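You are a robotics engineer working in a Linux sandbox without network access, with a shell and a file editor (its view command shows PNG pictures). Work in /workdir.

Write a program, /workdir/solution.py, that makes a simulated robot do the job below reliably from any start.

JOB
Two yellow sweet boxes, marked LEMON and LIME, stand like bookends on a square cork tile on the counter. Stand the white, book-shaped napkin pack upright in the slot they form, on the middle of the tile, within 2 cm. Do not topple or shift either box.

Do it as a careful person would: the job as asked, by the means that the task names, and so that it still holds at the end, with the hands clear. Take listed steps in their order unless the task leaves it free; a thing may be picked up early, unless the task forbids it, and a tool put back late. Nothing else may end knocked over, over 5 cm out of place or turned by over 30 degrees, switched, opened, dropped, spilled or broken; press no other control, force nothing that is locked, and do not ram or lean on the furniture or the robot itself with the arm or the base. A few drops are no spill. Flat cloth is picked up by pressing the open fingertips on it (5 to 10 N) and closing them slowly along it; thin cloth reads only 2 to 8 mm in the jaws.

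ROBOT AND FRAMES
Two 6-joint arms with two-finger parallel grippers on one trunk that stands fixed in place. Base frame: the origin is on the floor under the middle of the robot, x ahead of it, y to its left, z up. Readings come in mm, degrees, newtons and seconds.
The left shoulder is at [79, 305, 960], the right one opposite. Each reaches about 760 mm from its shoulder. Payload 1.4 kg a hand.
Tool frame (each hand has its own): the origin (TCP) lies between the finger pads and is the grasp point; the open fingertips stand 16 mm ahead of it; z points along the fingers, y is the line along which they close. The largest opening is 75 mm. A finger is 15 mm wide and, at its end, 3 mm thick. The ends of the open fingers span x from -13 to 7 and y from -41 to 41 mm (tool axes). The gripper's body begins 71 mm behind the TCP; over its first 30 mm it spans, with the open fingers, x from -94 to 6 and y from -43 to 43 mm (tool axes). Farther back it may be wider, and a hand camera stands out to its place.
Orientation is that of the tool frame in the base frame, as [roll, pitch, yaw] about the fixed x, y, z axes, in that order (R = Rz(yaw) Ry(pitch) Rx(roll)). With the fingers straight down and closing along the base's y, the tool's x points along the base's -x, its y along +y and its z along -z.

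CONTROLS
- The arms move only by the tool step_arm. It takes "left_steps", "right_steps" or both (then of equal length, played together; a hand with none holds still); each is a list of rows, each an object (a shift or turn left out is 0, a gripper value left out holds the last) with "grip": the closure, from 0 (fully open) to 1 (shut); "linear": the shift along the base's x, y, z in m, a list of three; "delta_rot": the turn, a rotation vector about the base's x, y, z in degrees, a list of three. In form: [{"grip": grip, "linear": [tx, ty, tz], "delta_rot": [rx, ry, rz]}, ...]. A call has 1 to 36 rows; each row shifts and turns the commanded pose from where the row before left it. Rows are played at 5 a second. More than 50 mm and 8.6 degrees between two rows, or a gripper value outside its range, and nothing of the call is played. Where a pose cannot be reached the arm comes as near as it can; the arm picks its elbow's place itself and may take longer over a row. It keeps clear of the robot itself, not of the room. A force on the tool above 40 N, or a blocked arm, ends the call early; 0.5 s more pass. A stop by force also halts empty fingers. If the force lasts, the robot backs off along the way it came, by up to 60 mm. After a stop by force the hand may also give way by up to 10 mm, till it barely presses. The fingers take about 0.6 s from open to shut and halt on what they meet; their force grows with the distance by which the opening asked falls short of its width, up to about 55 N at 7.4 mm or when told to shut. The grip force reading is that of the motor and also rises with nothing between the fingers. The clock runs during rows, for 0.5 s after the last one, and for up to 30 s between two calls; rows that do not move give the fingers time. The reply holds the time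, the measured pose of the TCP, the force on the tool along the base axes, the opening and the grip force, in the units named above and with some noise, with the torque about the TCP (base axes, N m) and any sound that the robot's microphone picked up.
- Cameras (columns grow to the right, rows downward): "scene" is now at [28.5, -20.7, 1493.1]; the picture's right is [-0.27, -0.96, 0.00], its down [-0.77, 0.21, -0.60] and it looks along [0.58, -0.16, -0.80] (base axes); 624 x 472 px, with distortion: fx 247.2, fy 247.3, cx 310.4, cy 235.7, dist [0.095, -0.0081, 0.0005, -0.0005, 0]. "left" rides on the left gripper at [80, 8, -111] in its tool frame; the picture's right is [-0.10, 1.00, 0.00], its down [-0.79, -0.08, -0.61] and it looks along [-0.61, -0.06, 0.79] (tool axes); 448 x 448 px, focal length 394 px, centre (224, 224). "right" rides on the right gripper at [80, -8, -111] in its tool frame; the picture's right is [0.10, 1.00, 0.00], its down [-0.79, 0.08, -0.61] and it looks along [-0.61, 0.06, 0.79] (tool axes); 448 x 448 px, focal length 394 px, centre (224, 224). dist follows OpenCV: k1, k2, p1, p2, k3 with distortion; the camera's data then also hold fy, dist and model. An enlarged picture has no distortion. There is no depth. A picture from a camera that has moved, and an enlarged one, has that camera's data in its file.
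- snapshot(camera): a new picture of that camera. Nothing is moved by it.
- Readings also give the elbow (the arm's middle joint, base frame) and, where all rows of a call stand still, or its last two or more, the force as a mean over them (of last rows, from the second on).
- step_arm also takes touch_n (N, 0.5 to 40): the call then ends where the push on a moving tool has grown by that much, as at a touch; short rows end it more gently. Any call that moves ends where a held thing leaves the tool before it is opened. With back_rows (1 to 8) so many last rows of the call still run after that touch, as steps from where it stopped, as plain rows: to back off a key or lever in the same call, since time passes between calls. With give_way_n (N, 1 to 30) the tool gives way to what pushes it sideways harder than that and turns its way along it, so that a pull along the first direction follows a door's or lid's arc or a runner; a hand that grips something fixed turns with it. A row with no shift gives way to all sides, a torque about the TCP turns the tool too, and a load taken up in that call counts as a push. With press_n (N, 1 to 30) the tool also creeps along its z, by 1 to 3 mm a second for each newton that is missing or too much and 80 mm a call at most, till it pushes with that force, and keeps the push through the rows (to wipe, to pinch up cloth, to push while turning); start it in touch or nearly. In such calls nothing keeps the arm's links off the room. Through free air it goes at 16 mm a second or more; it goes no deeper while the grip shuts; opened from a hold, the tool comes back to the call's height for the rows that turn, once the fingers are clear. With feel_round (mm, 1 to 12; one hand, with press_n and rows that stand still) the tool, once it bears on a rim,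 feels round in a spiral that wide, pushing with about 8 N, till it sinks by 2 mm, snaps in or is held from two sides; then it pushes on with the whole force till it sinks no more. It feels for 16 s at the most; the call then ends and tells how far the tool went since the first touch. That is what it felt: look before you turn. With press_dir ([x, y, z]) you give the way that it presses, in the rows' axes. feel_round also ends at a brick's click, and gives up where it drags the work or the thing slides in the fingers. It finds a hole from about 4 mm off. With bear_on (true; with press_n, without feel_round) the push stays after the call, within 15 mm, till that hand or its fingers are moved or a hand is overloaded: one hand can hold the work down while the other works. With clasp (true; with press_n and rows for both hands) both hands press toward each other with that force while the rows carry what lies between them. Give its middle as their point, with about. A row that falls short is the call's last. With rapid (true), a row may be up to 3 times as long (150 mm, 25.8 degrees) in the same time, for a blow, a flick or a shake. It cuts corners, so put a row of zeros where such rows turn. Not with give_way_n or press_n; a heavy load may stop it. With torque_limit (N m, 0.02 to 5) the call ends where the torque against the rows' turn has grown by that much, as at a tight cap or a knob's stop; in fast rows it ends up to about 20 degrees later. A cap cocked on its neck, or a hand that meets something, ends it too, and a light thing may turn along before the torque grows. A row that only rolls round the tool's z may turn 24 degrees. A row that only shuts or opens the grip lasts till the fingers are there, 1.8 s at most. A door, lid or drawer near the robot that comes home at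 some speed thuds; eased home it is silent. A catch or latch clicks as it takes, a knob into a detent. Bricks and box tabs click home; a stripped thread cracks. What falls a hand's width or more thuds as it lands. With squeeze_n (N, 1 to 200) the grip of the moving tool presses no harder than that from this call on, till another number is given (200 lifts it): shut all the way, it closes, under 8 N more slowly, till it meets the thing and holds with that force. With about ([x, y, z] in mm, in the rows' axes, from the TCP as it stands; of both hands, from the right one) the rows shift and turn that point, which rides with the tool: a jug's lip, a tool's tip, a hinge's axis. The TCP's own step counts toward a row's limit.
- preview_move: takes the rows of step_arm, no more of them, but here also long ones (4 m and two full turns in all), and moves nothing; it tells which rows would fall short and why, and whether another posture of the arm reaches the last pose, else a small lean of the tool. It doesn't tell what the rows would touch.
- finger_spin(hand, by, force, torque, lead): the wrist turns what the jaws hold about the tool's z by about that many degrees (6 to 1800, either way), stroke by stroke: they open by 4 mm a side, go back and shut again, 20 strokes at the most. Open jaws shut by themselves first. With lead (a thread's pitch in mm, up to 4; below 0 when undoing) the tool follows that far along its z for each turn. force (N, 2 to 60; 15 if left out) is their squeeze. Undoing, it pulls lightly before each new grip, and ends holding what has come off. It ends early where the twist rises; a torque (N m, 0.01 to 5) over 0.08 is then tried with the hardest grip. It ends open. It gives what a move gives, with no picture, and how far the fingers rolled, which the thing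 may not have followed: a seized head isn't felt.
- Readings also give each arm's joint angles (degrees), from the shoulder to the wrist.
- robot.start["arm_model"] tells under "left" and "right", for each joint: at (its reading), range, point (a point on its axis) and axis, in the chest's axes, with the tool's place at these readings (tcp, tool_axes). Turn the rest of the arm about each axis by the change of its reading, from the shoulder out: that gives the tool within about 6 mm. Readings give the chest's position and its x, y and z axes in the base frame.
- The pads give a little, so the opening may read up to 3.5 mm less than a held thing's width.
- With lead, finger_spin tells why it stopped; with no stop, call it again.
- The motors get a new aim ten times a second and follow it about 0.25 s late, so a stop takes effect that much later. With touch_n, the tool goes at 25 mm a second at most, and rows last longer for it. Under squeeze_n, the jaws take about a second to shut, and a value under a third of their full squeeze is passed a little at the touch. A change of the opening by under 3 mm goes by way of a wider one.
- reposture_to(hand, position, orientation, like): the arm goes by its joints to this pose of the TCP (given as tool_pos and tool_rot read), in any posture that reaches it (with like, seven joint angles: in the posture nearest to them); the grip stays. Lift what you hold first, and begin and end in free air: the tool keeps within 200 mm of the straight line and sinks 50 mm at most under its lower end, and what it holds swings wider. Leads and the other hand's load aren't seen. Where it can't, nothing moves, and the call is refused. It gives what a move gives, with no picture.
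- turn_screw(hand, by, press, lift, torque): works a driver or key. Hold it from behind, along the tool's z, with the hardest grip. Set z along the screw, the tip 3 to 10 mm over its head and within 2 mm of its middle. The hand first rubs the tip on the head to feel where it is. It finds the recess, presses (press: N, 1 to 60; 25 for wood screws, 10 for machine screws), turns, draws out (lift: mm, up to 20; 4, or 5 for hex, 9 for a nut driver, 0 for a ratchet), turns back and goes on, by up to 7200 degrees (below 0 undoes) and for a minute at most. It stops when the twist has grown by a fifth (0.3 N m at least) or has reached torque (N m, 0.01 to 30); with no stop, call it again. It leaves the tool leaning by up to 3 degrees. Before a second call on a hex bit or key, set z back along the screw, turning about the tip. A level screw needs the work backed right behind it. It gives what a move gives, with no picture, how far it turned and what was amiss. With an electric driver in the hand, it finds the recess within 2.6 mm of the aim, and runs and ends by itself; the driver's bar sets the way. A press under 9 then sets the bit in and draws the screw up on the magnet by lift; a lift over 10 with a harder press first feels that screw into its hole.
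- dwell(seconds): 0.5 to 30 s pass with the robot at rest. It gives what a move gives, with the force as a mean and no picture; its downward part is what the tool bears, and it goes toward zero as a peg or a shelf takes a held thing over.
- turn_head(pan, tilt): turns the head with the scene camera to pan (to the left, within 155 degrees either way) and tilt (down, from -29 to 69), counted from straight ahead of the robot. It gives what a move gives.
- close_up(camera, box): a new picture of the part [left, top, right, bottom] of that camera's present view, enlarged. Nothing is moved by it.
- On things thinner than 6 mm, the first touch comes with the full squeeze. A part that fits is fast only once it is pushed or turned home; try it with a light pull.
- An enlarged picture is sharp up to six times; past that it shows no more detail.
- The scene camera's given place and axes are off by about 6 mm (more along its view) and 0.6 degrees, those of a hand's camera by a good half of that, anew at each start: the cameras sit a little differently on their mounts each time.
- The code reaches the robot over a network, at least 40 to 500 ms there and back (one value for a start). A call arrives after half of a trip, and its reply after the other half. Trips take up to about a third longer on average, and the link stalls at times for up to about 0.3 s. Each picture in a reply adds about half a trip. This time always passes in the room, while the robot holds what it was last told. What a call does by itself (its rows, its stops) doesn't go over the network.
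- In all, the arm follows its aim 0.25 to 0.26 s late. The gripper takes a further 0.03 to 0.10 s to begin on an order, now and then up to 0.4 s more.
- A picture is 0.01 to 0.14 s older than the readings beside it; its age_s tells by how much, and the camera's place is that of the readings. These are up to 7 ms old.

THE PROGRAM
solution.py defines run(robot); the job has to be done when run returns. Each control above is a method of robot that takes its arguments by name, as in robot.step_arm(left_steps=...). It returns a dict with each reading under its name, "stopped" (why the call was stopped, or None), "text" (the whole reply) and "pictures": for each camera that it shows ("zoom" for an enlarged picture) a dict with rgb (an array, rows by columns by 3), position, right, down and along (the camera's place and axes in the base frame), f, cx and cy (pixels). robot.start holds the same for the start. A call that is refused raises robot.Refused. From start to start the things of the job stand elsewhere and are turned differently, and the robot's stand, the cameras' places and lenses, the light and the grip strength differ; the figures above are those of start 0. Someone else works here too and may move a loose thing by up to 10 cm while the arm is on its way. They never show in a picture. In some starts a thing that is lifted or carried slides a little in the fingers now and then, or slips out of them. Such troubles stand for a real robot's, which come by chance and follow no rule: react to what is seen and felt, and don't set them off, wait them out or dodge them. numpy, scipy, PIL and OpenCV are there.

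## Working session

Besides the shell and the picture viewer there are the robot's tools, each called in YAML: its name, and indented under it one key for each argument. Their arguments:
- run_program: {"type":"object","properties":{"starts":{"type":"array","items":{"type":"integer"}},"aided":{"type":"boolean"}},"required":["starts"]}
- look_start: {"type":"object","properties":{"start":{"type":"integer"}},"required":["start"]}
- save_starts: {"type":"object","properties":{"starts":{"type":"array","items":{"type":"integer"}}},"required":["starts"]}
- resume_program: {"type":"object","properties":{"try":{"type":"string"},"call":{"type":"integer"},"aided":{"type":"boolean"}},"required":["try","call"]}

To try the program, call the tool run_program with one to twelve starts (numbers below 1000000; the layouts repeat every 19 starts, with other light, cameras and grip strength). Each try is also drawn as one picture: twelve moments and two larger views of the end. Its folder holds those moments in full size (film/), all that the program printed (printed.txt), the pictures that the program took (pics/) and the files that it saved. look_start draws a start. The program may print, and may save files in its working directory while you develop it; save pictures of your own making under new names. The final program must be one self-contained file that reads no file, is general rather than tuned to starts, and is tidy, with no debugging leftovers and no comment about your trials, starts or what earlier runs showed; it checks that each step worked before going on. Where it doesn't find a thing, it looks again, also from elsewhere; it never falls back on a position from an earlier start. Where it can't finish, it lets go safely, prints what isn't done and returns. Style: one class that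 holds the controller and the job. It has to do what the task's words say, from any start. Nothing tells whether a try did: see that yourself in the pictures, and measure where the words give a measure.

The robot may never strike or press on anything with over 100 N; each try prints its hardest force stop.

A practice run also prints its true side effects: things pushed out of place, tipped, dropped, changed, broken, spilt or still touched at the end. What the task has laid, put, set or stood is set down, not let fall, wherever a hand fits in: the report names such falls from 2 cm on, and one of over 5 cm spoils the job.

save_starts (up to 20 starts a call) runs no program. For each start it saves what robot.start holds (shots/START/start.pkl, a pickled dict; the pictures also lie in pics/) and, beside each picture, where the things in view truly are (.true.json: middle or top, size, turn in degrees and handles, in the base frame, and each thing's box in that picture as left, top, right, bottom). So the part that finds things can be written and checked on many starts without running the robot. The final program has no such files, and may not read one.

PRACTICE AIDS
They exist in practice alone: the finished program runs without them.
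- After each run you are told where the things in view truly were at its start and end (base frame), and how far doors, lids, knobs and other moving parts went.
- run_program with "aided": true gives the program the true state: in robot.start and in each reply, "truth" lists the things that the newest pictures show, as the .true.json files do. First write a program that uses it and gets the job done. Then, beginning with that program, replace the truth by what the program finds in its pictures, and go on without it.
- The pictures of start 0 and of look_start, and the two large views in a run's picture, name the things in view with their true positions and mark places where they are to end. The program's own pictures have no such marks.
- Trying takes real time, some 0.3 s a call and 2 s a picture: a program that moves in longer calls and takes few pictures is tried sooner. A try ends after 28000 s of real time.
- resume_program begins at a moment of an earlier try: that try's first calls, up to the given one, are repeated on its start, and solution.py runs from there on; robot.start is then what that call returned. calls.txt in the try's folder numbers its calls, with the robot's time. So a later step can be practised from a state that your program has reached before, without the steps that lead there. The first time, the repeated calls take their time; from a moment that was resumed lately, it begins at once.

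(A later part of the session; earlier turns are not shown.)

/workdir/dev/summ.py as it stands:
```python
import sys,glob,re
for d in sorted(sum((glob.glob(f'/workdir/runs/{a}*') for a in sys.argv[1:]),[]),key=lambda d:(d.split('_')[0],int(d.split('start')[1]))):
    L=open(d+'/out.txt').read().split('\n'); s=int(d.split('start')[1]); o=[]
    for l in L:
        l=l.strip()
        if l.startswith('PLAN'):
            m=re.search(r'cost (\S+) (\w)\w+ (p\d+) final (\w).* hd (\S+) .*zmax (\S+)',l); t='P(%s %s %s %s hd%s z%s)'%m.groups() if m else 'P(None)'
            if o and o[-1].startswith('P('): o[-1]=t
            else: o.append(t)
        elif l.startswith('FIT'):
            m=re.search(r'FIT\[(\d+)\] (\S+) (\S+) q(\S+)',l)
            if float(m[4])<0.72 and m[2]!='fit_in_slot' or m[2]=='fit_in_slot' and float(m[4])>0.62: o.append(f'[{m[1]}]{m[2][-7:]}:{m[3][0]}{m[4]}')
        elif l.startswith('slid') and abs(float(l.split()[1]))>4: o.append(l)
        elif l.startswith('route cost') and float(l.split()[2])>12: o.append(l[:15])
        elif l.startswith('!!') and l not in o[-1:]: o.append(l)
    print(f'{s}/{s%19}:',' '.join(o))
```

```bash
cd /workdir; ls; ls dev runs; wc -l dev/p*.py solution.py; python dev/summ.py 009 2>&1 | tail -30
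```

```text
__pycache__
dev
dump.py
pics
runs
shots
solution.py
start0
dev:
__pycache__
build.sh
cal.pkl
devlog.py
fits.py
geo.py
kin.py
lib.py
mock.py
mont.py
p1_base.py
p2_arm.py
p3_vision.py
p4_room.py
p5_plan.py
p6_job.py
show.sh
summ.py
t_cal.py
t_cal2.py
t_edge.py
t_hand.py
t_plan.py
t_room.py
t_wide.py
t_zoom.py
xbase.py

runs:
002_start0
002_start14
003_start13
003_start16
003_start4
004_start0
004_start1
004_start11
004_start13
004_start14
004_start15
004_start2
004_start3
004_start4
004_start6
004_start7
004_start8
005_start17
005_start36
005_start55
006_start13
007_start15
007_start2
007_start3
007_start4
008_start15
008_start2
008_start3
008_start4
009_start100
009_start101
009_start103
009_start104
009_start106
009_start107
009_start113
009_start95
   111 dev/p1_base.py
    93 dev/p2_arm.py
   277 dev/p3_vision.py
    31 dev/p4_room.py
   213 dev/p5_plan.py
   350 dev/p6_job.py
  1138 solution.py
  2213 total
95/0: P(14.3 l p60 T hd-40 z46) slid 6.5 [17]in_slot:P0.93
100/5: P(10.3 r p50 T hd62 z46) slid 7.5 [11]sight:S0.00 [16]in_slot:P0.93
101/6: P(11.6 r p60 T hd50 z46) [19]k_grasp:P0.70 route cost 12.1 [26]in_slot:P0.94
103/8: P(10.7 l p75 T hd-55 z46) [14]in_slot:P0.91 P(15.1 l p80 T hd-55 z56) [23]in_slot:P0.93
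104/9: P(19.4 r p70 T hd51 z82) [12]sight:S0.00 [17]in_slot:P0.94
106/11: P(13.2 r p55 T hd-19 z46) slid -4.5 [13]sight:S0.00 slid 12.0 [19]in_slot:P0.86
107/12: [1]in_slot:P0.68 P(32.5 r p70 T hd-16 z46) slid 7.0 [14]sight:S0.71 slid 5.0 [19]in_slot:P0.89 P(None)
113/18: P(17.1 l p65 T hd-45 z46) [16]in_slot:P0.91
```

```bash
cd /workdir/dev; cat p1_base.py p2_arm.py
```

```text
"""Stand the napkin pack in the slot between the two sweet boxes.

The head camera finds the pack, the slot and the free room on the counter.  A
hand lines itself up with its own camera, grips the pack across its thickness,
carries it low and slides it into the slot like a book.  Where one arm cannot
reach both places, the pack is stood on the counter in between and taken anew.

Lengths are in mm and angles in degrees; poses are 4 x 4 matrices.
"""
from collections import namedtuple
from itertools import product

import cv2
import numpy as np
from scipy.linalg import block_diag
from scipy.ndimage import distance_transform_edt
from scipy.spatial.transform import Rotation

UP = np.array([0.0, 0.0, 1.0])

# The things of the job.  The slot's frame lies on the counter under the middle
# of the tile, with x along the boxes and y from LEMON to LIME.
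COUNTER_Z = 914.0
PACK_SIZE = np.array([76.0, 48.0, 138.0])
PACK_ROUNDING = 6.0
BOX_SIZE = np.array([150.0, 28.0, 80.0])
LEMON_AT = np.array([-8.7, -65.0, 51.0])
LIME_AT = np.array([0.0, 60.0, 51.0])
SLOT_MIDDLE = (LEMON_AT[1] + LIME_AT[1]) / 2
TILE_SIZE = np.array([147.0, 158.0, 11.0])
TILE_TOP = 16.0


# ---------------------------------------------------------------- geometry

def unit(v):
    return v / np.maximum(np.linalg.norm(v, axis=-1, keepdims=True), 1e-9)


def dot(a, b):
    return np.sum(a * b, axis=-1)


def wrap(angle, period=360.0):
    return (angle + period / 2) % period - period / 2


def pose_of(position, axes):
    position = np.asarray(position, float)
    pose = np.zeros(np.broadcast_shapes(position.shape[:-1], axes.shape[:-2]) + (4, 4))
    pose[..., :3, :3], pose[..., :3, 3], pose[..., 3, 3] = axes, position, 1.0
    return pose


def turn(axis, angle):
    """Pose that turns about x, y or z (0, 1, 2)."""
    angle = np.radians(angle)
    i, j = (axis + 1) % 3, (axis + 2) % 3
    pose = np.zeros(np.shape(angle) + (4, 4)) + np.eye(4)
    pose[..., i, i] = pose[..., j, j] = np.cos(angle)
    pose[..., j, i], pose[..., i, j] = np.sin(angle), -np.sin(angle)
    return pose


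def shift(x=0.0, y=0.0, z=0.0):
    return pose_of(np.stack(np.broadcast_arrays(x, y, z), -1), np.eye(3))


def level_pose(x, y, z, heading):
    return shift(x, y, z) @ turn(2, heading)


def nudge(six):
    """Pose from a shift and a rotation vector."""
    return pose_of(six[..., :3], Rotation.from_rotvec(six[..., 3:6], degrees=True).as_matrix())


def turn_between(a, b):
    """Rotation vector, in base axes, that takes pose a to pose b."""
    return Rotation.from_matrix(b[:3, :3] @ a[:3, :3].T).as_rotvec(degrees=True)


def carry_points(pose, points):
    return points @ np.swapaxes(pose[..., :3, :3], -1, -2) + pose[..., None, :3, 3]


def heading_of(vector):
    return np.degrees(np.arctan2(vector[..., 1], vector[..., 0]))


def lean_of(pose):
    return np.degrees(np.arccos(min(1.0, abs(pose[2, 2]))))


def corners(size, centre=0.0):
    return np.array(list(product((-0.5, 0.5), repeat=3))) * size + centre


def lattice(size, counts, centre=0.0):
    lines = [np.linspace(-s / 2, s / 2, n) if n > 1 else [0.0] for s, n in zip(size, counts)]
    return np.array(list(product(*lines))) + centre


inverse = np.linalg.inv

# The ways in which the pack can rest, and the half turn that leaves its shape as it is.
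STANDING = shift(z=PACK_SIZE[2] / 2)
ON_TILE = shift(z=TILE_TOP) @ STANDING
ON_SIDE = shift(z=PACK_SIZE[0] / 2) @ turn(1, 90.0)
FLAT = shift(z=PACK_SIZE[1] / 2) @ turn(1, 90.0) @ turn(2, 90.0)
EITHER_FACE = turn(2, np.array([0.0, 180.0]))


# -------------------------------------------------------------------- arms
# Joints are counted alike on both arms: swing to the left, shoulder, elbow,
# wrist pitch, wrist bend to the left, roll about the fingers.

SIDES = {"left": 1.0, "right": -1.0}
JOINT_RANGE = np.array([[-110, 110], [-75, 118], [2, 170], [-88, 88], [-88, 88], [-118, 118]], float)
UPPER_ARM, FOREARM, FOREARM_KINK, WRIST_LINK = 264.0, 252.2, 13.76, 74.0
WRIST_TO_TOOL = np.array([44.0, 0.0, 166.3])
CAMERA_AT = np.array([80.0, 0.0, -111.0])

# An arm's error: offsets of its six joints, a shift of the tool and a shift of the base.
ERROR_SPREAD = np.array([1.2, 1.2, 1.2, 3.0, 3.0, 4.5, 3.0, 1.5, 3.0, 8.0, 8.0, 2.0])
ERROR_DRIFT = np.array([0.1, 0.15, 0.15, 0.3, 0.3, 0.3, 0.1, 0.1, 0.1, 0.8, 0.8, 0.8])


def mirrored(balls):
    return balls + [(x, -y, z, radius) for x, y, z, radius in balls if y]


# Balls (x, y, z, radius) that fill the forearm, the wrist and the hand with its camera.
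ARM_BALLS = [np.array(mirrored(balls), float) for balls in (
    [(0, 0, 0, 38), (-15, 0, -65, 30), (-30, 0, -130, 30)],
    [(0, 0, 0, 36), (-58, 0, 0, 38)],
    [(0, 30, 9, 8), (-6, 32, -8, 11), (-10, 38, -28, 13), (-40, 38, -28, 13), (-12, 50, -54, 16),
     (-44, 50, -54, 16), (-76, 50, -54, 16), (-20, 22, -80, 27), (-68, 22, -80, 27), (-44, 0, -118, 35),
     (10, 0, -118, 15), (45, 0, -118, 15), (86, 9, -118, 19)])]
BALL_RADII = np.concatenate([balls[:, 3] for balls in ARM_BALLS])


def arm_base(hand):
    return np.array([60.0, 300.0 * SIDES[hand], 960.0])


def arm_frames(hand, joints):
    """Poses of the elbow, the forearm's end, the wrist and the tool."""
    q = np.moveaxis(joints, -1, 0)
    elbow = level_pose(*arm_base(hand), q[0]) @ shift(x=20.0) @ turn(1, q[1]) @ shift(z=UPPER_ARM)
    forearm = elbow @ turn(1, q[2] - FOREARM_KINK) @ shift(z=FOREARM)
    wrist = forearm @ turn(1, q[3] + FOREARM_KINK) @ shift(z=WRIST_LINK)
    return elbow, forearm, wrist, wrist @ turn(0, -q[4]) @ turn(2, q[5]) @ shift(*WRIST_TO_TOOL)


def arm_joints(hand, tool, offsets=0.0):
    """Joint readings for tool poses, and the room left to the arm's limits (below 0: out of reach)."""
    across, fingers = tool[..., :3, 0], tool[..., :3, 2]
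    wrist = tool[..., :3, 3] - tool[..., :3, :3] @ WRIST_TO_TOOL - arm_base(hand)
    out = unit(wrist * [1, 1, 0])
    left = np.cross(UP, out)
    slope = np.arctan2(dot(fingers, out), fingers[..., 2]) % (2 * np.pi)
    link = out * np.sin(slope)[..., None] + UP * np.cos(slope)[..., None]
    unrolled = np.cross(left, link)
    end = wrist - WRIST_LINK * link - 20.0 * out
    span = np.linalg.norm(end, axis=-1)
    shoulder = np.arctan2(dot(end, out), end[..., 2]) - np.arccos(np.clip(
        (span ** 2 + UPPER_ARM ** 2 - FOREARM ** 2) / (2 * span * UPPER_ARM), -1, 1))
    elbow = np.radians(FOREARM_KINK) + np.arccos(np.clip(
        (span ** 2 - UPPER_ARM ** 2 - FOREARM ** 2) / (2 * UPPER_ARM * FOREARM), -1, 1))
    joints = np.degrees(np.stack([
        np.arctan2(out[..., 1], out[..., 0]), shoulder, elbow, slope - shoulder - elbow,
        np.arcsin(np.clip(dot(fingers, left), -1, 1)),
        np.arctan2(dot(np.cross(unrolled, across), fingers), dot(unrolled, across))], -1)) - offsets
    room = np.minimum(joints - JOINT_RANGE[:, 0], JOINT_RANGE[:, 1] - joints).min(-1)
    return joints, np.minimum(room, (UPPER_ARM + FOREARM - span) / 2)


def tool_pose(x, y, z, heading, pitch):
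    """Tool pose with level jaws; pitch is 0 with the fingers down and 90 with them level."""
    return level_pose(x, y, z, heading) @ turn(1, 180.0 - np.asarray(pitch))


def true_pose(hand, reading, error):
    """Where the tool is when it reads as given."""
    tool = arm_frames(hand, arm_joints(hand, reading)[0] + error[..., :6])[3]
    return pose_of(error[..., 9:12], np.eye(3)) @ tool @ pose_of(error[..., 6:9], np.eye(3))


def joints_for(hand, tool, error):
    """The joint readings at which the tool truly has a pose, and the room left to the limits."""
    return arm_joints(hand, shift(*-error[9:12]) @ tool @ shift(*-error[6:9]), error[:6])


def arm_balls(hand, tool):
    _, forearm, wrist, _ = arm_frames(hand, arm_joints(hand, tool)[0])
    return np.concatenate([carry_points(frame, balls[:, :3])
                           for frame, balls in zip((forearm, wrist, tool), ARM_BALLS)], -2)


def hand_hulls(width):
    """The gripper's body and its two fingers, as they block the hand's own camera."""
    finger = np.vstack([corners([14, 3, 0], [0, 1.5, 16]), corners([88, 22, 0], [-44, 11, -50])]) + [0, width / 2, 0]
    return [corners([80, 100, 44], [-46, 0, -79]), finger, finger * [1, -1, 1]]
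```

```bash
cd /workdir/dev; cat p6_job.py; cat devlog.py; cat build.sh show.sh
```

```text
# --------------------------------------------------------------------- job

HEAD_VIEWS = ((-3.0, 48.0), (25.0, 52.0), (-30.0, 52.0), (0.0, 65.0))
ON_TARGET, ALLOWED = 12.0, 20.0
ATTEMPTS = 14
SAFE_GRIP = 16.0
PRESS_DEPTH = 4.0
SLOT_SPREAD = (0.5, 0.5, 0.4)
MOST_TRIM = np.array([15.0, 15.0, 36.0, 6.0, 6.0, 6.0])
STILL = {"linear": [0.0, 0.0, 0.0]}


class NapkinJob:
    """Looks, plans one carry, does it, and looks again until the pack stands in the slot."""

    def __init__(self, robot):
        self.robot = robot
        self.state = dict(robot.start)
        self.command = {hand: self.reading(hand) for hand in SIDES}
        self.trim = {hand: np.zeros(6) for hand in SIDES}
        self.error = {hand: np.zeros(len(ERROR_SPREAD)) for hand in SIDES}
        self.doubt = {}
        self.wide = self.room = self.pack = self.grasp = self.busy = None
        self.aim = np.eye(4)
        self.pack_doubt = 0.0
        self.trail = []

    # Moving

    def reading(self, hand):
        axes = Rotation.from_euler("xyz", self.state[hand + "_tool_rot"], degrees=True).as_matrix()
        return pose_of(self.state[hand + "_tool_pos"], axes)

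    def tool(self, hand):
        return true_pose(hand, self.reading(hand), self.error[hand])

    def play(self, hand, rows, **options):
        for first in range(0, len(rows), 36):
            self.state.update(self.robot.step_arm(**{hand + "_steps": rows[first:first + 36]}, **options))
            if self.state["stopped"]:
                self.command[hand], self.trim[hand] = self.reading(hand), np.zeros(6)
                raise RuntimeError(f"the {hand} arm was stopped: {self.state['stopped']}")

    def follow(self, hand, poses, stride=25.0):
        """Lead the tool through true poses, by at most a stride each row."""
        rows = []
        for pose in poses:
            goal = arm_frames(hand, joints_for(hand, pose, self.error[hand])[0])[3]
            trim = nudge(self.trim[hand])
            goal = pose_of(goal[:3, 3] + trim[:3, 3], trim[:3, :3] @ goal[:3, :3])
            way, spin = (goal - self.command[hand])[:3, 3], turn_between(self.command[hand], goal)
            count = int(max(np.linalg.norm(way) / stride, np.linalg.norm(spin) / 8.0)) + 1
            rows += [{"linear": list(way / count / 1000), "delta_rot": list(spin / count)}] * count
            self.command[hand], self.aim = goal, pose
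        self.play(hand, rows)

    def arrive(self, hand, pose, within, higher=0.0):
        """Trim away the soft joints' sag until the tool is at a pose; it may stay higher by some more."""
        if np.abs(pose - self.aim).max() > 1e-6:
            self.follow(hand, [pose], 14.0)
        for tries_left in range(4, -1, -1):
            tool = self.tool(hand)
            miss = np.append((pose - tool)[:3, 3], turn_between(tool, pose))
            miss[2] -= np.clip(miss[2], -higher, 0.0)
            size = np.abs(miss * [1, 1, 1, 1.6, 1.6, 1.6]).max()
            if size < within or (not tries_left and size < within + 6):
                return
            if tries_left:
                self.trim[hand] = np.clip(self.trim[hand] + 0.9 * miss, -MOST_TRIM, MOST_TRIM)
                self.follow(hand, [pose])
        raise RuntimeError(f"the {hand} hand does not get to its place")

    def travel(self, hand, pose):
        """Take the empty hand to a pose, round everything that is known."""
        keep_off = self.pack, PACK_SIZE + 2 * self.pack_doubt * (1 - UP)
        _, route = find_route(self.room, hand, self.error[hand], self.tool(hand), pose, None, keep_off,
                              0.0 if hand in self.doubt else SEARCH_MARGIN)
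        self.trim[hand] = np.zeros(6)
        self.follow(hand, thinned(route, 35.0), 45.0)

    def grip(self, hand, closure):
        self.play(hand, [{"grip": closure}, STILL])

    def holds_pack(self, hand):
        return abs(self.state[hand + "_width"] - PACK_SIZE[1]) < 6

    def raise_hands(self):
        for hand in SIDES:
            start = self.tool(hand)
            self.follow(hand, [shift(-20.0, 0.0, max(0.0, COUNTER_Z + 106 - start[2, 3])) @ start, PARKED[hand]], 40.0)
            self.grip(hand, 0.0)

    def use(self, hand):
        """Park the hand that is over the counter, unless it is the given one."""
        if self.busy not in (None, hand):
            self.travel(self.busy, PARKED[self.busy])
            self.command[self.busy] = self.reading(self.busy)
        self.busy = hand

    # Looking with the head

    def snapshot(self, camera):
        return self.robot.snapshot(camera=camera)["pictures"][camera]

    def close_up(self, point, half):
        height, width = self.wide["rgb"].shape[:2]
        pixel = project(self.wide, np.asarray(point)).clip(half, (width - half, height - half))
        box = np.concatenate([pixel - half, pixel + half]).astype(int).tolist()
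        return self.robot.close_up(camera="scene", box=box)["pictures"]["zoom"]

    def arm_hulls(self):
        return [corners(2 * radius, centre) for hand in SIDES
                for centre, radius in zip(arm_balls(hand, self.tool(hand)), BALL_RADII)]

    def find_slot(self):
        """The slot's fit and the enlarged picture that shows it, or None twice."""
        for spot in likely_places(self.wide, SLOT, np.eye(4), cover(self.wide, self.arm_hulls(), 0), 3):
            picture = self.close_up((*spot[:2], COUNTER_Z + 60), 60)
            fit = fit_on_counter(picture, SLOT, np.eye(4), spot)
            if fit.quality > FAIR_FIT:
                return fit, picture
        return None, None

    def find_pack(self, slot, slot_picture):
        """The pack's pose, on the tile or on the counter, or None."""
        fit = fit_in_slot(slot_picture, slot.pose)
        if shows_pack(slot_picture, fit):
            return on_counter(slot) @ level_pose(*fit.state[:2], 0.0, fit.state[2]) @ ON_TILE
        for rests in ([STANDING], [ON_SIDE, FLAT]):
            for spot in likely_places(self.wide, PACK, rests[-1], cover(self.wide, self.arm_hulls(), 0), 3):
                picture = self.close_up((*spot[:2], COUNTER_Z + rests[0][2, 3]), 48)
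                fit, rest = max(((fit_on_counter(picture, PACK, rest, spot), rest) for rest in rests),
                                key=lambda pair: pair[0].quality)
                if shows_pack(picture, fit):
                    return on_counter(fit) @ rest
        return None

    def survey(self):
        """With both hands parked, find the slot, the pack and the free room."""
        for pan, tilt in HEAD_VIEWS:
            self.state.update(self.robot.turn_head(pan=pan, tilt=tilt))
            self.wide = self.snapshot("scene")
            slot, picture = self.find_slot()
            pack = None if slot is None else self.find_pack(slot, picture)
            if pack is not None:
                known = [carry_points(slot.pose, corners(size, centre)) for centre, size, _ in SLOT.blocks]
                known = cover(self.wide, known + [carry_points(pack, corners(PACK_SIZE))] + self.arm_hulls(), 6)
                edge = counter_edge(self.wide, slot.state[0])
                self.room = Room(on_counter(slot), edge, clutter_field(self.wide, edge, known))
                self.pack, self.pack_doubt = pack, 0.0
                return
        raise RuntimeError("the pack and the slot were not both found")

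    def check_slot(self, hand):
        """With the pack in hand, make sure that the slot is where it was."""
        if self.sight(hand, SLOT, self.room.slot, SLOT_SPREAD, 24) is not None:
            return
        picture = self.close_up(self.room.slot[:3, 3] + 60 * UP, 60)
        held = carry_points(self.tool(hand) @ inverse(self.grasp), corners(PACK_SIZE))
        covered = cover(picture, self.arm_hulls() + [held], 8)
        fit = fit_on_counter(picture, SLOT, np.eye(4), (*self.room.slot[:2, 3], heading_of(self.room.slot[:3, 0])), covered)
        if fit.quality > FAIR_FIT and np.hypot(*fit.state[:2] - self.room.slot[:2, 3]) > 12:
            raise RuntimeError("the slot is not where it was")

    # Looking with a hand

    def own_cover(self, hand, picture):
        hulls = hand_hulls(self.state[hand + "_width"])
        if self.grasp is not None:
            hulls.append(carry_points(inverse(self.grasp), corners(PACK_SIZE)))
        return cover(picture, [carry_points(self.reading(hand), hull) for hull in hulls], 10)

    def sight(self, hand, shape, pose, spread, reach):
        """Find a thing near a pose with the hand's camera, and learn the arm's error from it; None if unseen."""
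        picture, reading = self.snapshot(hand), self.reading(hand)
        count = len(ERROR_SPREAD)

        def moved(state):
            return pose @ level_pose(state[..., count], state[..., count + 1], 0.0, state[..., count + 2])

        doubt = self.doubt.get(hand, np.diag(ERROR_SPREAD ** 2)) + np.diag(ERROR_DRIFT ** 2)
        fit = fit_shape(picture, shape, lambda state: reading @ inverse(true_pose(hand, reading, state)) @ moved(state),
                        np.append(self.error[hand], np.zeros(3)), block_diag(doubt, np.diag(np.square(spread))),
                        covered=self.own_cover(hand, picture), reach=reach, contrast=2.0)
        if fit.quality < FAIR_FIT:
            return None
        self.error[hand], self.doubt[hand] = fit.state[:count], fit.covariance[:count, :count]
        self.aim = self.tool(hand)
        return moved(fit.state)

    def calibrate(self, move):
        """Let a hand look at the slot in postures like those of a move."""
        hand = move.hand
        self.use(hand)
        for pack in (move.target, move.source):
            self.travel(hand, viewpoint(self.room, hand, self.error[hand], self.pack, pack @ move.grasp))
            self.sight(hand, SLOT, self.room.slot, SLOT_SPREAD, 90)
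        if hand not in self.doubt:
            raise RuntimeError(f"the {hand} hand's camera does not show the slot")

    def check_grasp(self, hand):
        """Make sure of the pack in the fingers, and follow it if it has slid."""
        if not self.holds_pack(hand):
            raise RuntimeError("the pack is not in the fingers")
        picture, reading = self.snapshot(hand), self.reading(hand)
        covered = cover(picture, [carry_points(reading, hand_hulls(0.0)[0])], 8)
        held = reading @ inverse(self.grasp)
        slid = held @ shift(z=-slid_by(picture, held, covered))
        fit = fit_shape(picture, PACK, lambda six: slid @ nudge(six), np.zeros(6),
                        np.diag(np.square((8.0, 2.0, 2.0, 1.5, 4.0, 1.0))), covered=covered, reach=12, colour_weight=0)
        if fit.quality > FAIR_FIT and np.abs(fit.state[[0, 4]]).max() > 5:
            self.grasp = inverse(fit.pose) @ reading
        elif np.linalg.norm((slid - held)[:3, 3]) > 4:
            self.grasp = inverse(slid) @ reading

    # Handling the pack

    def pick(self, move):
        hand, pack = move.hand, move.source
        self.use(hand)
        self.travel(hand, approach(pack, move.grasp)[0])
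        for step, (spread, reach) in enumerate((((6.0, 6.0, 1.5), 75), ((2.0, 2.0, 1.0), 30))):
            self.arrive(hand, approach(pack, move.grasp)[step], 6.0)
            pack = self.sight(hand, PACK, pack, spread, reach)
            if pack is None:
                raise RuntimeError("the pack is not where it was")
            self.pack = pack
        self.arrive(hand, approach(pack, move.grasp)[1], 4.0)
        self.grasp = move.grasp
        self.arrive(hand, pack @ move.grasp, 3.0)
        self.grip(hand, 1.0)
        tool = inverse(pack) @ self.tool(hand)
        self.grasp = shift(tool[0, 3], 0.0, tool[2, 3]) @ turn(1, turn_between(move.grasp, tool)[1]) @ pose_of(
            np.zeros(3), move.grasp[:3, :3])
        self.trail = [move.route[0]]
        if not self.holds_pack(hand):
            raise RuntimeError("the fingers did not close on the pack")

    def carry(self, hand, poses, within, least_grip):
        """Take the pack through poses, with a look at the grasp every few of them."""
        for part in np.array_split(poses, np.ceil(len(poses) / 5)):
            self.trail += list(part)
            self.follow(hand, part @ self.grasp)
            for _ in range(3):
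                before = self.grasp
                self.arrive(hand, part[-1] @ self.grasp, within, higher=10.0)
                self.check_grasp(hand)
                if PACK_SIZE[2] / 2 - self.grasp[2, 3] < least_grip:
                    raise RuntimeError("the pack has slid too far in the fingers")
                if self.grasp is before:
                    break

    def set_down(self, hand, target):
        """Lower the pack until it bears on its support."""
        self.arrive(hand, shift(z=9.0) @ target @ self.grasp, 2.2, higher=40.0)
        for count in (9, 3, 5, 5):
            height = self.reading(hand)[2, 3]
            self.play(hand, [STILL] * count, press_n=2.0, press_dir=[0.0, 0.0, -1.0])
            if height - self.reading(hand)[2, 3] < 1.0:
                break
        self.command[hand][2, 3] = self.reading(hand)[2, 3] - PRESS_DEPTH
        self.trim[hand][2] = 0.0
        if abs((self.tool(hand) - target @ self.grasp)[2, 3]) > 45:
            raise RuntimeError("the pack did not come down on its support")

    def let_go(self, hand):
        self.grip(hand, 0.0)
        self.pack = self.tool(hand) @ inverse(self.grasp)
        ways, self.grasp = ways_out(self.pack, self.grasp), None
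        way = ways[path_cost(self.room, hand, self.error[hand], ways).argmin()]
        self.follow(hand, way, 15.0)
        self.arrive(hand, way[-1], 12.0, higher=20.0)

    def perform(self, move, least_grip):
        hand = move.hand
        self.pick(move)
        self.carry(hand, move.route[:1], 7.0, least_grip)
        self.carry(hand, thinned(move.route, 22.0), 7.0, least_grip)
        if move.final:
            self.check_slot(hand)
            self.arrive(hand, move.route[-1] @ self.grasp, 3.0, higher=10.0)
            self.carry(hand, np.linspace(move.route[-1], shift(z=ENTRY_HEIGHT) @ move.target, 11)[1:], 4.0, 0.0)
        self.set_down(hand, move.target)
        self.let_go(hand)

    def put_aside(self, hand):
        """Take the pack back along its way to the first good place, and set it down there."""
        held = self.tool(hand) @ inverse(self.grasp)
        here = np.linalg.norm((self.trail - held)[:, :3, 3] * [1, 1, 0.3], axis=-1).argmin()
        back = next((index for index in range(here, 0, -1)
                     if can_leave(self.room, hand, self.error[hand], lowered(self.trail[index]), self.grasp)), 0)
        if back < here:
            self.follow(hand, np.array(self.trail[back:here + 1])[::-1] @ self.grasp)
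        self.set_down(hand, lowered(self.trail[back]) if back else self.pack)

    def withdraw(self):
        """Whatever has happened, leave the pack safely and park the hand."""
        hand = self.busy
        if self.grasp is not None:
            if self.holds_pack(hand):
                self.put_aside(hand)
            self.let_go(hand)
        if hand and self.pack_doubt:
            tool = self.tool(hand)
            rise = shift(z=np.linspace(0, max(0.0, COUNTER_Z + 210 - tool[2, 3]), 5)) @ tool
            self.follow(hand, [tool, *rise[joints_for(hand, rise, self.error[hand])[1] > 3]], 40.0)
        self.use(None)

    # The job

    def off_target(self):
        """How far the pack stands from the tile's middle; infinite if it does not stand on the tile."""
        if abs(self.pack[2, 3] - COUNTER_Z - ON_TILE[2, 3]) > 1:
            return np.inf
        return np.hypot(*(self.pack - self.room.slot)[:2, 3])

    def next_move(self):
        move = plan_move(self.room, self.error, self.pack)
        while move is not None and move.hand not in self.doubt:
            self.calibrate(move)
            move = plan_move(self.room, self.error, self.pack)
        return move

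    def run(self):
        self.raise_hands()
        reason = "it did not stay there"
        for attempt in range(ATTEMPTS):
            try:
                self.withdraw()
                self.survey()
                finished = self.off_target() < (ON_TARGET if attempt < ATTEMPTS / 2 else ALLOWED)
                move = None if finished or attempt >= ATTEMPTS - 3 else self.next_move()
                if move is not None:
                    self.perform(move, SAFE_GRIP if attempt < ATTEMPTS / 2 else 0.0)
                elif self.off_target() < ALLOWED:
                    print(f"Done: the pack stands {self.off_target():.0f} mm from the middle of the tile.")
                    return
                else:
                    reason = "no safe way is left to take it there"
                    break
            except (RuntimeError, self.robot.Refused) as trouble:
                reason, self.pack_doubt = str(trouble), 100.0
                print(f"Looking again: {reason}.")
        print(f"Not done: the pack does not stand on the middle of the tile; {reason}.")


def run(robot):
    NapkinJob(robot).run()


# ---- DEV LOGGER (not part of the final program)
import pickle as _pk, time as _tm, traceback as _tb
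np.set_printoptions(precision=1,suppress=True,linewidth=220)
_L=[]; _fo=None; _truth={}; _depth=[0]; _job=[None]; _n=[0]
def _say(*a): print('  '*_depth[0]+' '.join(str(x) for x in a),file=_fo,flush=True)
def _tp():
    t=_truth.get('napkin pack')
    return '' if t is None else f"TRUE {np.array(t['centre'])} yaw {t.get('yaw')} tilt {t.get('tilt')}"
class _R:
    def __init__(s,r): s._r=r; s.start=r.start; s.Refused=r.Refused
    def __getattr__(s,n):
        def f(**k):
            r=getattr(s._r,n)(**k); _n[0]+=1
            for t in r.get('truth') or []: _truth[t['name']]=t
            if n=='step_arm':
                h='left' if 'left_steps' in k else 'right'; j=_job[0]
                ex=[l for l in r['text'].split('\n') if l and not l.startswith(('left_','right_','chest','head','time','left joints','right joints'))]
                _say(f"#{_n[0]} t{r['time_s']:.0f} {h[0]} n{len(k[h+'_steps'])}",np.array(r[h+'_tool_pos']),'lag',np.array(r[h+'_tool_pos'])-j.command[h][:3,3],'trim',j.trim[h],'F',np.array(r[h+'_wrist_force']).round(),'w',r[h+'_width'],_tp(),r['stopped'] or '',*ex)
            return r
        return f
_fit=fit_shape
def fit_shape(picture,shape,*a,**k):
    f=_fit(picture,shape,*a,**k); cov=k.get('covered',a[4] if len(a)>4 else None)
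    who=_tb.extract_stack()[-2].name
    _L.append((who,{x:(cv2.imencode('.png',v)[1] if x=='rgb' else v) for x,v in picture.items()},'PACK' if shape is PACK else 'SLOT',f.pose,f.quality,None if cov is None else np.packbits(cov)))
    _say(f'FIT[{len(_L)-1}]',who,_L[-1][2],f'q{f.quality:.2f} n{len(outline(picture,shape,f.pose,cov)[0])}',f.state); return f
_sp=shows_pack
def shows_pack(p,f):
    _say('white %.2f'%whiteness(colours_at(p,carry_points(f.pose,PACK.inside))).mean()); return _sp(p,f)
_sb=slid_by
def slid_by(*a):
    d=_sb(*a); _say('slid',d); return d
_pm=plan_move
def plan_move(room,errors,pack,*a):
    m=_pm(room,errors,pack,*a); _say('PLAN slot',room.slot[:2,3],round(float(heading_of(room.slot[:3,0]))),'edge',room.edge,'pack',pack[:3,3],round(float(heading_of(pack[:3,1])-90)),
      None if m is None else f"cost {m.cost:.1f} {m.hand} p{np.degrees(np.arccos(-m.grasp[2,2])):.0f} final {m.final} to {m.target[:3,3]} hd {heading_of(m.target[:3,1])-90:.0f} via {m.route[-1][:3,3]} zmax {m.route[:,2,3].max()-983:.0f}")
    _pk.dump((room.slot,room.edge,np.packbits(room.clutter==0),errors,pack),open(f'plan{_n[0]}.pkl','wb')); return m
_fr=find_route
def find_route(*a):
    c,p=_fr(*a)
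    if a[5] is None: _say(f'route cost {c:.1f} len {strides(p).sum():.0f}')
    return c,p
def _wrap(name):
    g=getattr(NapkinJob,name)
    def f(s,*a,**k):
        _say(name.upper()); _depth[0]+=1
        try: return g(s,*a,**k)
        except RuntimeError as e: _say('!!',e); raise
        finally:
            if name in('pick','set_down','carry') and s.grasp is not None: _say('believed',(s.tool(s.busy)@inverse(s.grasp))[:3,3],'grasp',s.grasp[:3,3],_tp())
            _depth[0]-=1
    setattr(NapkinJob,name,f)
for _m in ('survey','calibrate','pick','carry','set_down','let_go','withdraw','put_aside','check_slot'):
    if hasattr(NapkinJob,_m): _wrap(_m)
def run(robot):
    global _fo
    _fo=open('out.txt','w'); _L.clear(); _truth.clear(); _n[0]=0
    try:
        _job[0]=NapkinJob(_R(robot)); _job[0].run()
    except Exception: _say(_tb.format_exc()); print('CRASH',_tb.format_exc().splitlines()[-1])
    finally: _pk.dump(_L,open('fits.pkl','wb'))
#!/bin/bash
cd /workdir/dev; cat p[0-9]_*.py "$@" > ../solution.py; python -m py_compile ../solution.py; wc -l ../solution.py
#!/bin/bash
# show.sh RUN [pattern] : compact log
grep -E "${2:-.}" /workdir/runs/$1/out.txt | sed -E 's/ +/ /g; s/\[ /[/g; s/\. / /g; s/\.\]/]/g; s/ \]/]/g; s/trim \[([^ ]+ [^ ]+ [^ ]+)[^]]*\]/tr[\1]/; s/TRUE /T/; s/yaw /y/; s/tilt /t/' | cut -c1-170
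```

```bash
cd /workdir/dev; cat p3_vision.py p4_room.py
```

```text
# ------------------------------------------------------------------ vision

Shape = namedtuple("Shape", "blocks points tangents faces radii inside colour")
Fit = namedtuple("Fit", "quality pose state covariance")
EDGE_BINS = 12
GOOD_FIT, FAIR_FIT = 0.76, 0.6


def make_shape(blocks, inside, colour, step):
    """Sample the edges of blocks given as (centre, size, rounding)."""
    rows = []
    for centre, size, radius in blocks:
        half = size / 2 - radius
        for k, a, b in product(range(3), (-1, 1), (-1, 1)):
            along, first, second = np.roll(np.eye(3), -k, axis=0) * [[1], [a], [b]]
            count = int(2 * half[k] / step)
            for t in (np.arange(count) + 0.5) / max(count, 1) * 2 - 1:
                rows.append((centre + half * (t * along + first + second), along, (first, second), radius))
    return Shape(blocks, *map(np.array, zip(*rows)), inside, colour)


def ramp(value, low, high):
    return np.clip((value - low) / (high - low), 0.0, 1.0)


def whiteness(rgb):
    return ramp(rgb.min(-1) / (rgb.max(-1) + 1), 0.3, 0.7) * ramp(rgb.max(-1), 60, 100)


def yellowness(rgb):
    red, green, blue = np.moveaxis(rgb + 1, -1, 0)
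    return ramp(green / red, 0.72, 0.88) * ramp(blue / green, 0.85, 0.65) * ramp(green, 60, 100)


def greenness(rgb):
    red, green, blue = np.moveaxis(rgb + 1, -1, 0)
    return ramp(green / np.maximum(red, blue), 1.0, 1.15)


PACK = make_shape([(np.zeros(3), PACK_SIZE, PACK_ROUNDING)],
                  lattice(PACK_SIZE - 18, (3, 2, 5)), whiteness, 5.0)
SLOT = make_shape([(LEMON_AT, BOX_SIZE, 0.0), (LIME_AT, BOX_SIZE, 0.0), (UP * TILE_SIZE / 2, TILE_SIZE, 0.0)],
                  np.vstack([lattice(BOX_SIZE - 12, (6, 1, 3), at) for at in (LEMON_AT, LIME_AT)]),
                  yellowness, 7.0)


def project(picture, points):
    offset = points - picture["position"]
    depth = np.maximum(offset @ picture["along"], 5.0)
    x, y = offset @ picture["right"] / depth, offset @ picture["down"] / depth
    k1, k2, p1, p2, k3 = picture.get("dist", np.zeros(5))
    r2 = np.minimum(x * x + y * y, 4.0)
    gain = 1 + r2 * (k1 + r2 * (k2 + r2 * k3))
    x, y = (x * gain + 2 * p1 * x * y + p2 * (r2 + 2 * x * x),
            y * gain + 2 * p2 * x * y + p1 * (r2 + 2 * y * y))
    return np.stack([picture["cx"] + picture["f"] * x,
                     picture["cy"] + picture.get("fy", picture["f"]) * y], -1) - 0.5


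def look_up(image, pixels, outside=0):
    """Nearest pixel values, with a given value beyond the picture's border."""
    column, row = np.moveaxis(np.rint(pixels).astype(int), -1, 0)
    height, width = image.shape
    within = (column >= 0) & (column < width) & (row >= 0) & (row < height)
    return np.where(within, image[row.clip(0, height - 1), column.clip(0, width - 1)], outside)


def colours_at(picture, points):
    pixels = project(picture, points).astype(np.float32)
    flat = cv2.remap(picture["rgb"], pixels.reshape(len(pixels), -1, 2), None, cv2.INTER_LINEAR)
    return flat.reshape(points.shape).astype(float)


def cover(picture, bodies, margin):
    """Mask of the pixels near the convex hulls of some sets of points."""
    mask = np.zeros(picture["rgb"].shape[:2], np.uint8)
    for points in bodies:
        hull = cv2.convexHull(np.rint(project(picture, points)).clip(-9999, 9999).astype(np.int32))
        cv2.fillConvexPoly(mask, hull, 1)
        cv2.polylines(mask, [hull], True, 1, 2 * margin + 1)
    return mask > 0


def hidden_by_blocks(shape, points, eye):
    hidden = np.zeros(len(points), bool)
    ray = unit(eye - points) + 1e-9
    for centre, size, radius in shape.blocks:
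        half = size / 2 - radius - 0.4
        a, b = (centre - half - points) / ray, (centre + half - points) / ray
        hidden |= np.maximum(np.minimum(a, b).max(-1), 0) < np.maximum(a, b).min(-1)
    return hidden


def outline(picture, shape, pose, covered):
    """The edge points that the camera sees: own coordinates, pixels, outward normals, rim flags."""
    eye = (inverse(pose) @ np.append(picture["position"], 1))[:3]
    sight = eye - shape.points
    facing = dot(shape.faces, sight[:, None]) > shape.radii[:, None]
    rim = facing[:, 0] != facing[:, 1]
    outward = unit(np.cross(shape.tangents, sight))
    outward *= np.where(dot(outward, shape.faces.sum(1)) < 0, -1, 1)[:, None]
    points = shape.points + shape.radii[:, None] * outward
    pixels, ahead, beside = project(picture, carry_points(pose, np.stack(
        [points, points + shape.tangents, points + outward])))
    normals = unit((ahead - pixels)[:, ::-1] * [1, -1])
    normals *= np.where(dot(normals, beside - pixels) < 0, -1, 1)[:, None]
    seen = (rim | (facing.all(1) & (shape.radii == 0))) & ~hidden_by_blocks(shape, points, eye)
    if covered is not None:
        seen &= ~look_up(covered, pixels, True)
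    return points[seen], pixels[seen], normals[seen], rim[seen]


def cue_maps(picture, shape, covered, contrast, stride):
    """Coarse maps in 0..1: one for each edge direction, then the shape's colour and its absence."""
    rgb = cv2.GaussianBlur(picture["rgb"].astype(np.float32), (0, 0), 0.3 + 0.45 * stride)
    dx, dy = (cv2.Sobel(rgb, -1, *order) / 8 for order in ((1, 0), (0, 1)))
    maps = []
    for angle in np.arange(EDGE_BINS) * np.pi / EDGE_BINS:
        c, s = float(np.cos(angle)), float(np.sin(angle))
        edge = np.linalg.norm(c * dx + s * dy, axis=-1) - 2 * np.linalg.norm(c * dy - s * dx, axis=-1)
        edge = np.maximum(edge, 0)
        maps.append(edge / (edge + contrast))
    colour = shape.colour(rgb)
    maps = np.array(maps + [colour, 1 - colour], np.float32)
    maps[:, covered] = 0.3
    return maps[:, ::stride, ::stride]


def sweep(picture, shape, poses, covered, reach, stride, contrast, colour_weight):
    """Slide each pose's outline over the picture; gives (score, pose index, pixel shift), best first."""
    n = int(reach // stride)
    maps = np.pad(cue_maps(picture, shape, covered, contrast, stride), ((0, 0), (2 * n + 1,) * 2, (2 * n + 1,) * 2),
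                  constant_values=0.3)
    windows = np.lib.stride_tricks.sliding_window_view(maps, (2 * n + 1,) * 2, axis=(1, 2))

    def response(channel, pixels):
        column, row = (np.rint(pixels / stride).astype(int) + n + 1).T
        return windows[channel, row.clip(0, windows.shape[1] - 1), column.clip(0, windows.shape[2] - 1)].mean(0)

    found = []
    for index, pose in enumerate(poses):
        _, pixels, normals, rim = (part[::2] for part in outline(picture, shape, pose, None))
        if not rim.any():
            continue
        score = response(np.rint(heading_of(normals) / 180 * EDGE_BINS).astype(int) % EDGE_BINS, pixels)
        if colour_weight:
            inside = response(EDGE_BINS, project(picture, carry_points(pose, shape.inside)))
            around = response(EDGE_BINS + 1, (pixels + 3 * stride * normals)[rim])
            score = score + colour_weight * inside * (0.5 + around)
        row, column = np.unravel_index(score.argmax(), score.shape)
        found.append((score.max(), index, stride * np.array([column - n, row - n])))
    return sorted(found, key=lambda item: -item[0])


def edge_offsets(rgb, pixels, normals, spread, contrast):
    """How far along each normal the likeliest edge lies, and how clear it is."""
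    across = np.arange(-int(2 * spread) - 3, int(2 * spread) + 4)
    along = normals[:, ::-1] * [1, -1]
    strip = (pixels[:, None, None] + across[:, None, None] * normals[:, None, None]
             + np.arange(-4, 5)[:, None] * along[:, None, None]).astype(np.float32)
    profile = cv2.remap(rgb, strip.reshape(len(pixels), -1, 2), None, cv2.INTER_LINEAR,
                        borderMode=cv2.BORDER_REPLICATE).reshape(strip.shape[:3] + (3,)).mean(2)
    slope = np.linalg.norm(profile[:, 2:] - profile[:, :-2], axis=-1) / 2
    before, here, after = slope[:, :-2], slope[:, 1:-1], slope[:, 2:]
    clear = here ** 2 / (here ** 2 + contrast ** 2) * ((here >= before) & (here > after))
    place = across[2:-2] + 0.5 * (after - before) / np.maximum(2 * here - before - after, 1e-3)
    best = np.arange(len(pixels)), (clear * here ** 0.25 * np.exp(-0.5 * (across[2:-2] / spread) ** 2)).argmax(1)
    return place[best].clip(across[0], across[-1]), clear[best]


def settle(picture, rgb, shape, place, mean, covariance, state, slide, covered, contrast):
    """Draw the outline onto the picture's edges, beginning with a slide by some pixels."""
    prior = information = inverse(covariance)
    quality = 0.0
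    for spread in (None, None, 5.0, 4.0, 3.0, 2.5, 2.0, 1.5, 1.5):
        poses = place(state + np.vstack([np.zeros(len(state)), 0.01 * np.eye(len(state))]))
        if spread is None:
            if slide.ndim == 1:
                slide = project(picture, carry_points(poses[0], shape.inside)) + slide
            moved = project(picture, carry_points(poses, shape.inside)).reshape(len(poses), -1)
            miss, weight = slide.ravel() - moved[0], np.full(slide.size, 0.01)
        else:
            points, pixels, normals, _ = outline(picture, shape, poses[0], covered)
            if len(points) < 10:
                return Fit(0.0, poses[0], state, covariance)
            miss, clear = edge_offsets(rgb, pixels, normals, spread, contrast)
            moved = dot(project(picture, carry_points(poses, points)), normals)
            weight = clear / (1 + (1.5 * miss / spread) ** 2) ** 2 / spread ** 2
            quality = np.sum(clear * np.exp(-0.5 * (miss / 1.5) ** 2)) / (len(points) + 3)
        slopes = (moved[1:] - moved[0]) / 0.01
        information = prior + (slopes * weight) @ slopes.T
        state = state + np.linalg.solve(information, slopes @ (weight * miss) + prior @ (mean - state))
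    surprise = (state - mean) @ prior @ (state - mean)
    return Fit(quality - 0.005 * surprise, place(state), state, inverse(information))


def fit_shape(picture, shape, place, mean, covariance, guesses=None, covered=None,
              reach=45, contrast=2.5, colour_weight=0.4):
    """Find the state for which place(state) lays the shape's edges on those in the picture."""
    if covered is None:
        covered = cover(picture, [], 0)
    if guesses is None:
        guesses = np.vstack([mean, np.random.default_rng(0).multivariate_normal(mean, covariance, 150)])
    rgb = cv2.GaussianBlur(picture["rgb"].astype(np.float32), (0, 0), 0.8)
    found = sweep(picture, shape, place(guesses), covered, reach, 3, contrast, colour_weight)
    starts = [(guesses[index], slide) for _, index, slide in found[:10]] + [(mean, np.zeros(2))]
    return max((settle(picture, rgb, shape, place, mean, covariance, state, slide, covered, contrast)
                for state, slide in starts), key=lambda fit: fit.quality)


def likely_places(picture, shape, rest, covered, count):
    """Where on the counter a wide picture may show the shape, resting as given: [x, y, heading]."""
    spots = np.array(list(product(np.arange(340.0, 800.0, 100.0), np.arange(-550.0, 600.0, 100.0),
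                                  np.arange(0.0, 180.0, 12.0))))
    poses = level_pose(spots[:, 0], spots[:, 1], COUNTER_Z, spots[:, 2]) @ rest
    places = []
    for _, index, slide in sweep(picture, shape, poses, covered, picture["f"] / 11, 1, 8.0, 0.5):
        here, *near = project(picture, poses[index, :3, 3] + [[0, 0, 0], [1, 0, 0], [0, 1, 0]])
        spot = spots[index] + np.append(np.linalg.lstsq((near - here).T, slide, rcond=None)[0], 0)
        if all(np.hypot(*(spot - other)[:2]) > 70 for other in places):
            places.append(spot)
        if len(places) == count:
            break
    return places


def fit_on_counter(picture, shape, rest, spot, covered=None):
    """Fit a shape that rests on the counter near a spot, turned any way.

    The state is x, y, heading, and the height and tilts that the camera's own error adds.
    """
    def place(state):
        x, y, heading, lift, roll, pitch = np.moveaxis(state, -1, 0)
        return level_pose(x, y, COUNTER_Z + lift, heading) @ turn(0, roll) @ turn(1, pitch) @ rest

    mean = np.array([*spot, 0.0, 0.0, 0.0])
    guesses = mean + np.outer(np.arange(-180.0, 180.0, 3.1), np.eye(6)[2])
    spread = np.array([60.0, 60.0, 9999.0, 8.0, 0.7, 0.7])
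    return fit_shape(picture, shape, place, mean, np.diag(spread ** 2), guesses, covered, reach=75)


def on_counter(fit):
    return level_pose(*fit.state[:2], COUNTER_Z, fit.state[2])


def fit_in_slot(picture, slot):
    """Fit the pack as standing on the tile.  The state begins with x, y and heading in the slot's frame."""
    def place(state):
        x, y, heading, lift, roll, pitch = np.moveaxis(state, -1, 0)
        return slot @ level_pose(x, y, lift, heading) @ turn(0, roll) @ turn(1, pitch) @ ON_TILE

    nearer = LIME_AT if (picture["position"] - slot[:3, 3]) @ slot[:3, 1] > 0 else LEMON_AT
    covered = cover(picture, [carry_points(slot, corners(BOX_SIZE, nearer))], 3)
    guesses = np.outer(np.arange(-90.0, 90.0, 3.0), np.eye(6)[2])
    spread = np.array([40.0, 20.0, 9999.0, 1.5, 1.0, 1.0])
    return fit_shape(picture, PACK, place, np.zeros(6), np.diag(spread ** 2), guesses, covered, reach=90)


def shows_pack(picture, fit):
    """Whether a fit of the pack lies on edges all round and on white within."""
    white = whiteness(colours_at(picture, carry_points(fit.pose, PACK.inside)))
    return fit.quality > GOOD_FIT and white.mean() > 0.25


def slid_by(picture, held, covered):
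    """How far the top edge of the held pack shows below where it should be."""
    drop, across = np.meshgrid(np.arange(-6.0, 52.0, 0.5), np.arange(-9.0, 10.0), indexing="ij")
    points = carry_points(held, np.stack([0 * drop, across, -drop], -1) + (PACK_SIZE / 2 - 2) * [-1, 0, 1])
    shades = np.log(np.median(colours_at(picture, points), 1) + 25)
    steps = np.abs(shades[6:] - shades[:-6]).mean(-1) * ~look_up(covered, project(picture, points[3:-3, 9]), True)
    if steps.max() < 0.2:
        return 0.0
    lowest = np.flatnonzero(steps >= max(0.2, 0.4 * steps.max()))[-1]
    steps[:max(lowest - 6, 0)] = 0.0
    return drop[3 + steps.argmax(), 0]


# -------------------------------------------------------------------- room

Room = namedtuple("Room", "slot edge clutter")
CELL = 10.0
GRID_CORNER = np.array([100.0, -750.0, COUNTER_Z])
GRID_SHAPE = (90, 150, 45)


def counter_edge(picture, supported):
    """The x of the counter's front edge, where the bright top gives way to the darker cabinets."""
    x, y = np.meshgrid(np.arange(supported, 230.0, -2.0), np.arange(-220.0, 220.0, 4.0), indexing="ij")
    green = np.log(np.median(colours_at(picture, np.stack([x, y, np.full_like(x, COUNTER_Z)], -1))[..., 1], 1) + 1)
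    steps = [green[i - 4:i].mean() - green[i:i + 4].mean() + np.median(green[:i]) - green[i + 3:i + 25].max()
             + min(0.0, green[max(i - 20, 0):i].mean() - np.median(green[:i])) for i in range(5, len(green) - 5)]
    return x[5 + np.argmax(steps), 0]


def clutter_field(picture, edge, known):
    """Distance, over a grid, to whatever stands on the counter and is neither wood nor masked as known."""
    points = GRID_CORNER + CELL * np.moveaxis(np.indices(GRID_SHAPE), 0, -1)
    red, green, blue = np.moveaxis(cv2.medianBlur(picture["rgb"], 3).astype(float), -1, 0)
    pixels = project(picture, points)
    usual = np.median(look_up(red, pixels[int((edge - GRID_CORNER[0]) / CELL):, :, 0][:25, 45:105]))
    wood = (red > 0.4 * usual) & (green < 1.02 * red) & (blue < 0.55 * red)
    foreign = cv2.morphologyEx((~wood).astype(np.uint8), cv2.MORPH_OPEN, np.ones((3, 3)))
    foreign = cv2.morphologyEx(foreign, cv2.MORPH_CLOSE, np.ones((5, 5))) > 0
    filled = np.logical_and.accumulate(look_up(foreign | known, pixels, True), -1)
    filled &= ~look_up(known, pixels[:, :, :1], False) & (points[..., 0] > edge + 25)
    return distance_transform_edt(~filled, CELL)
```

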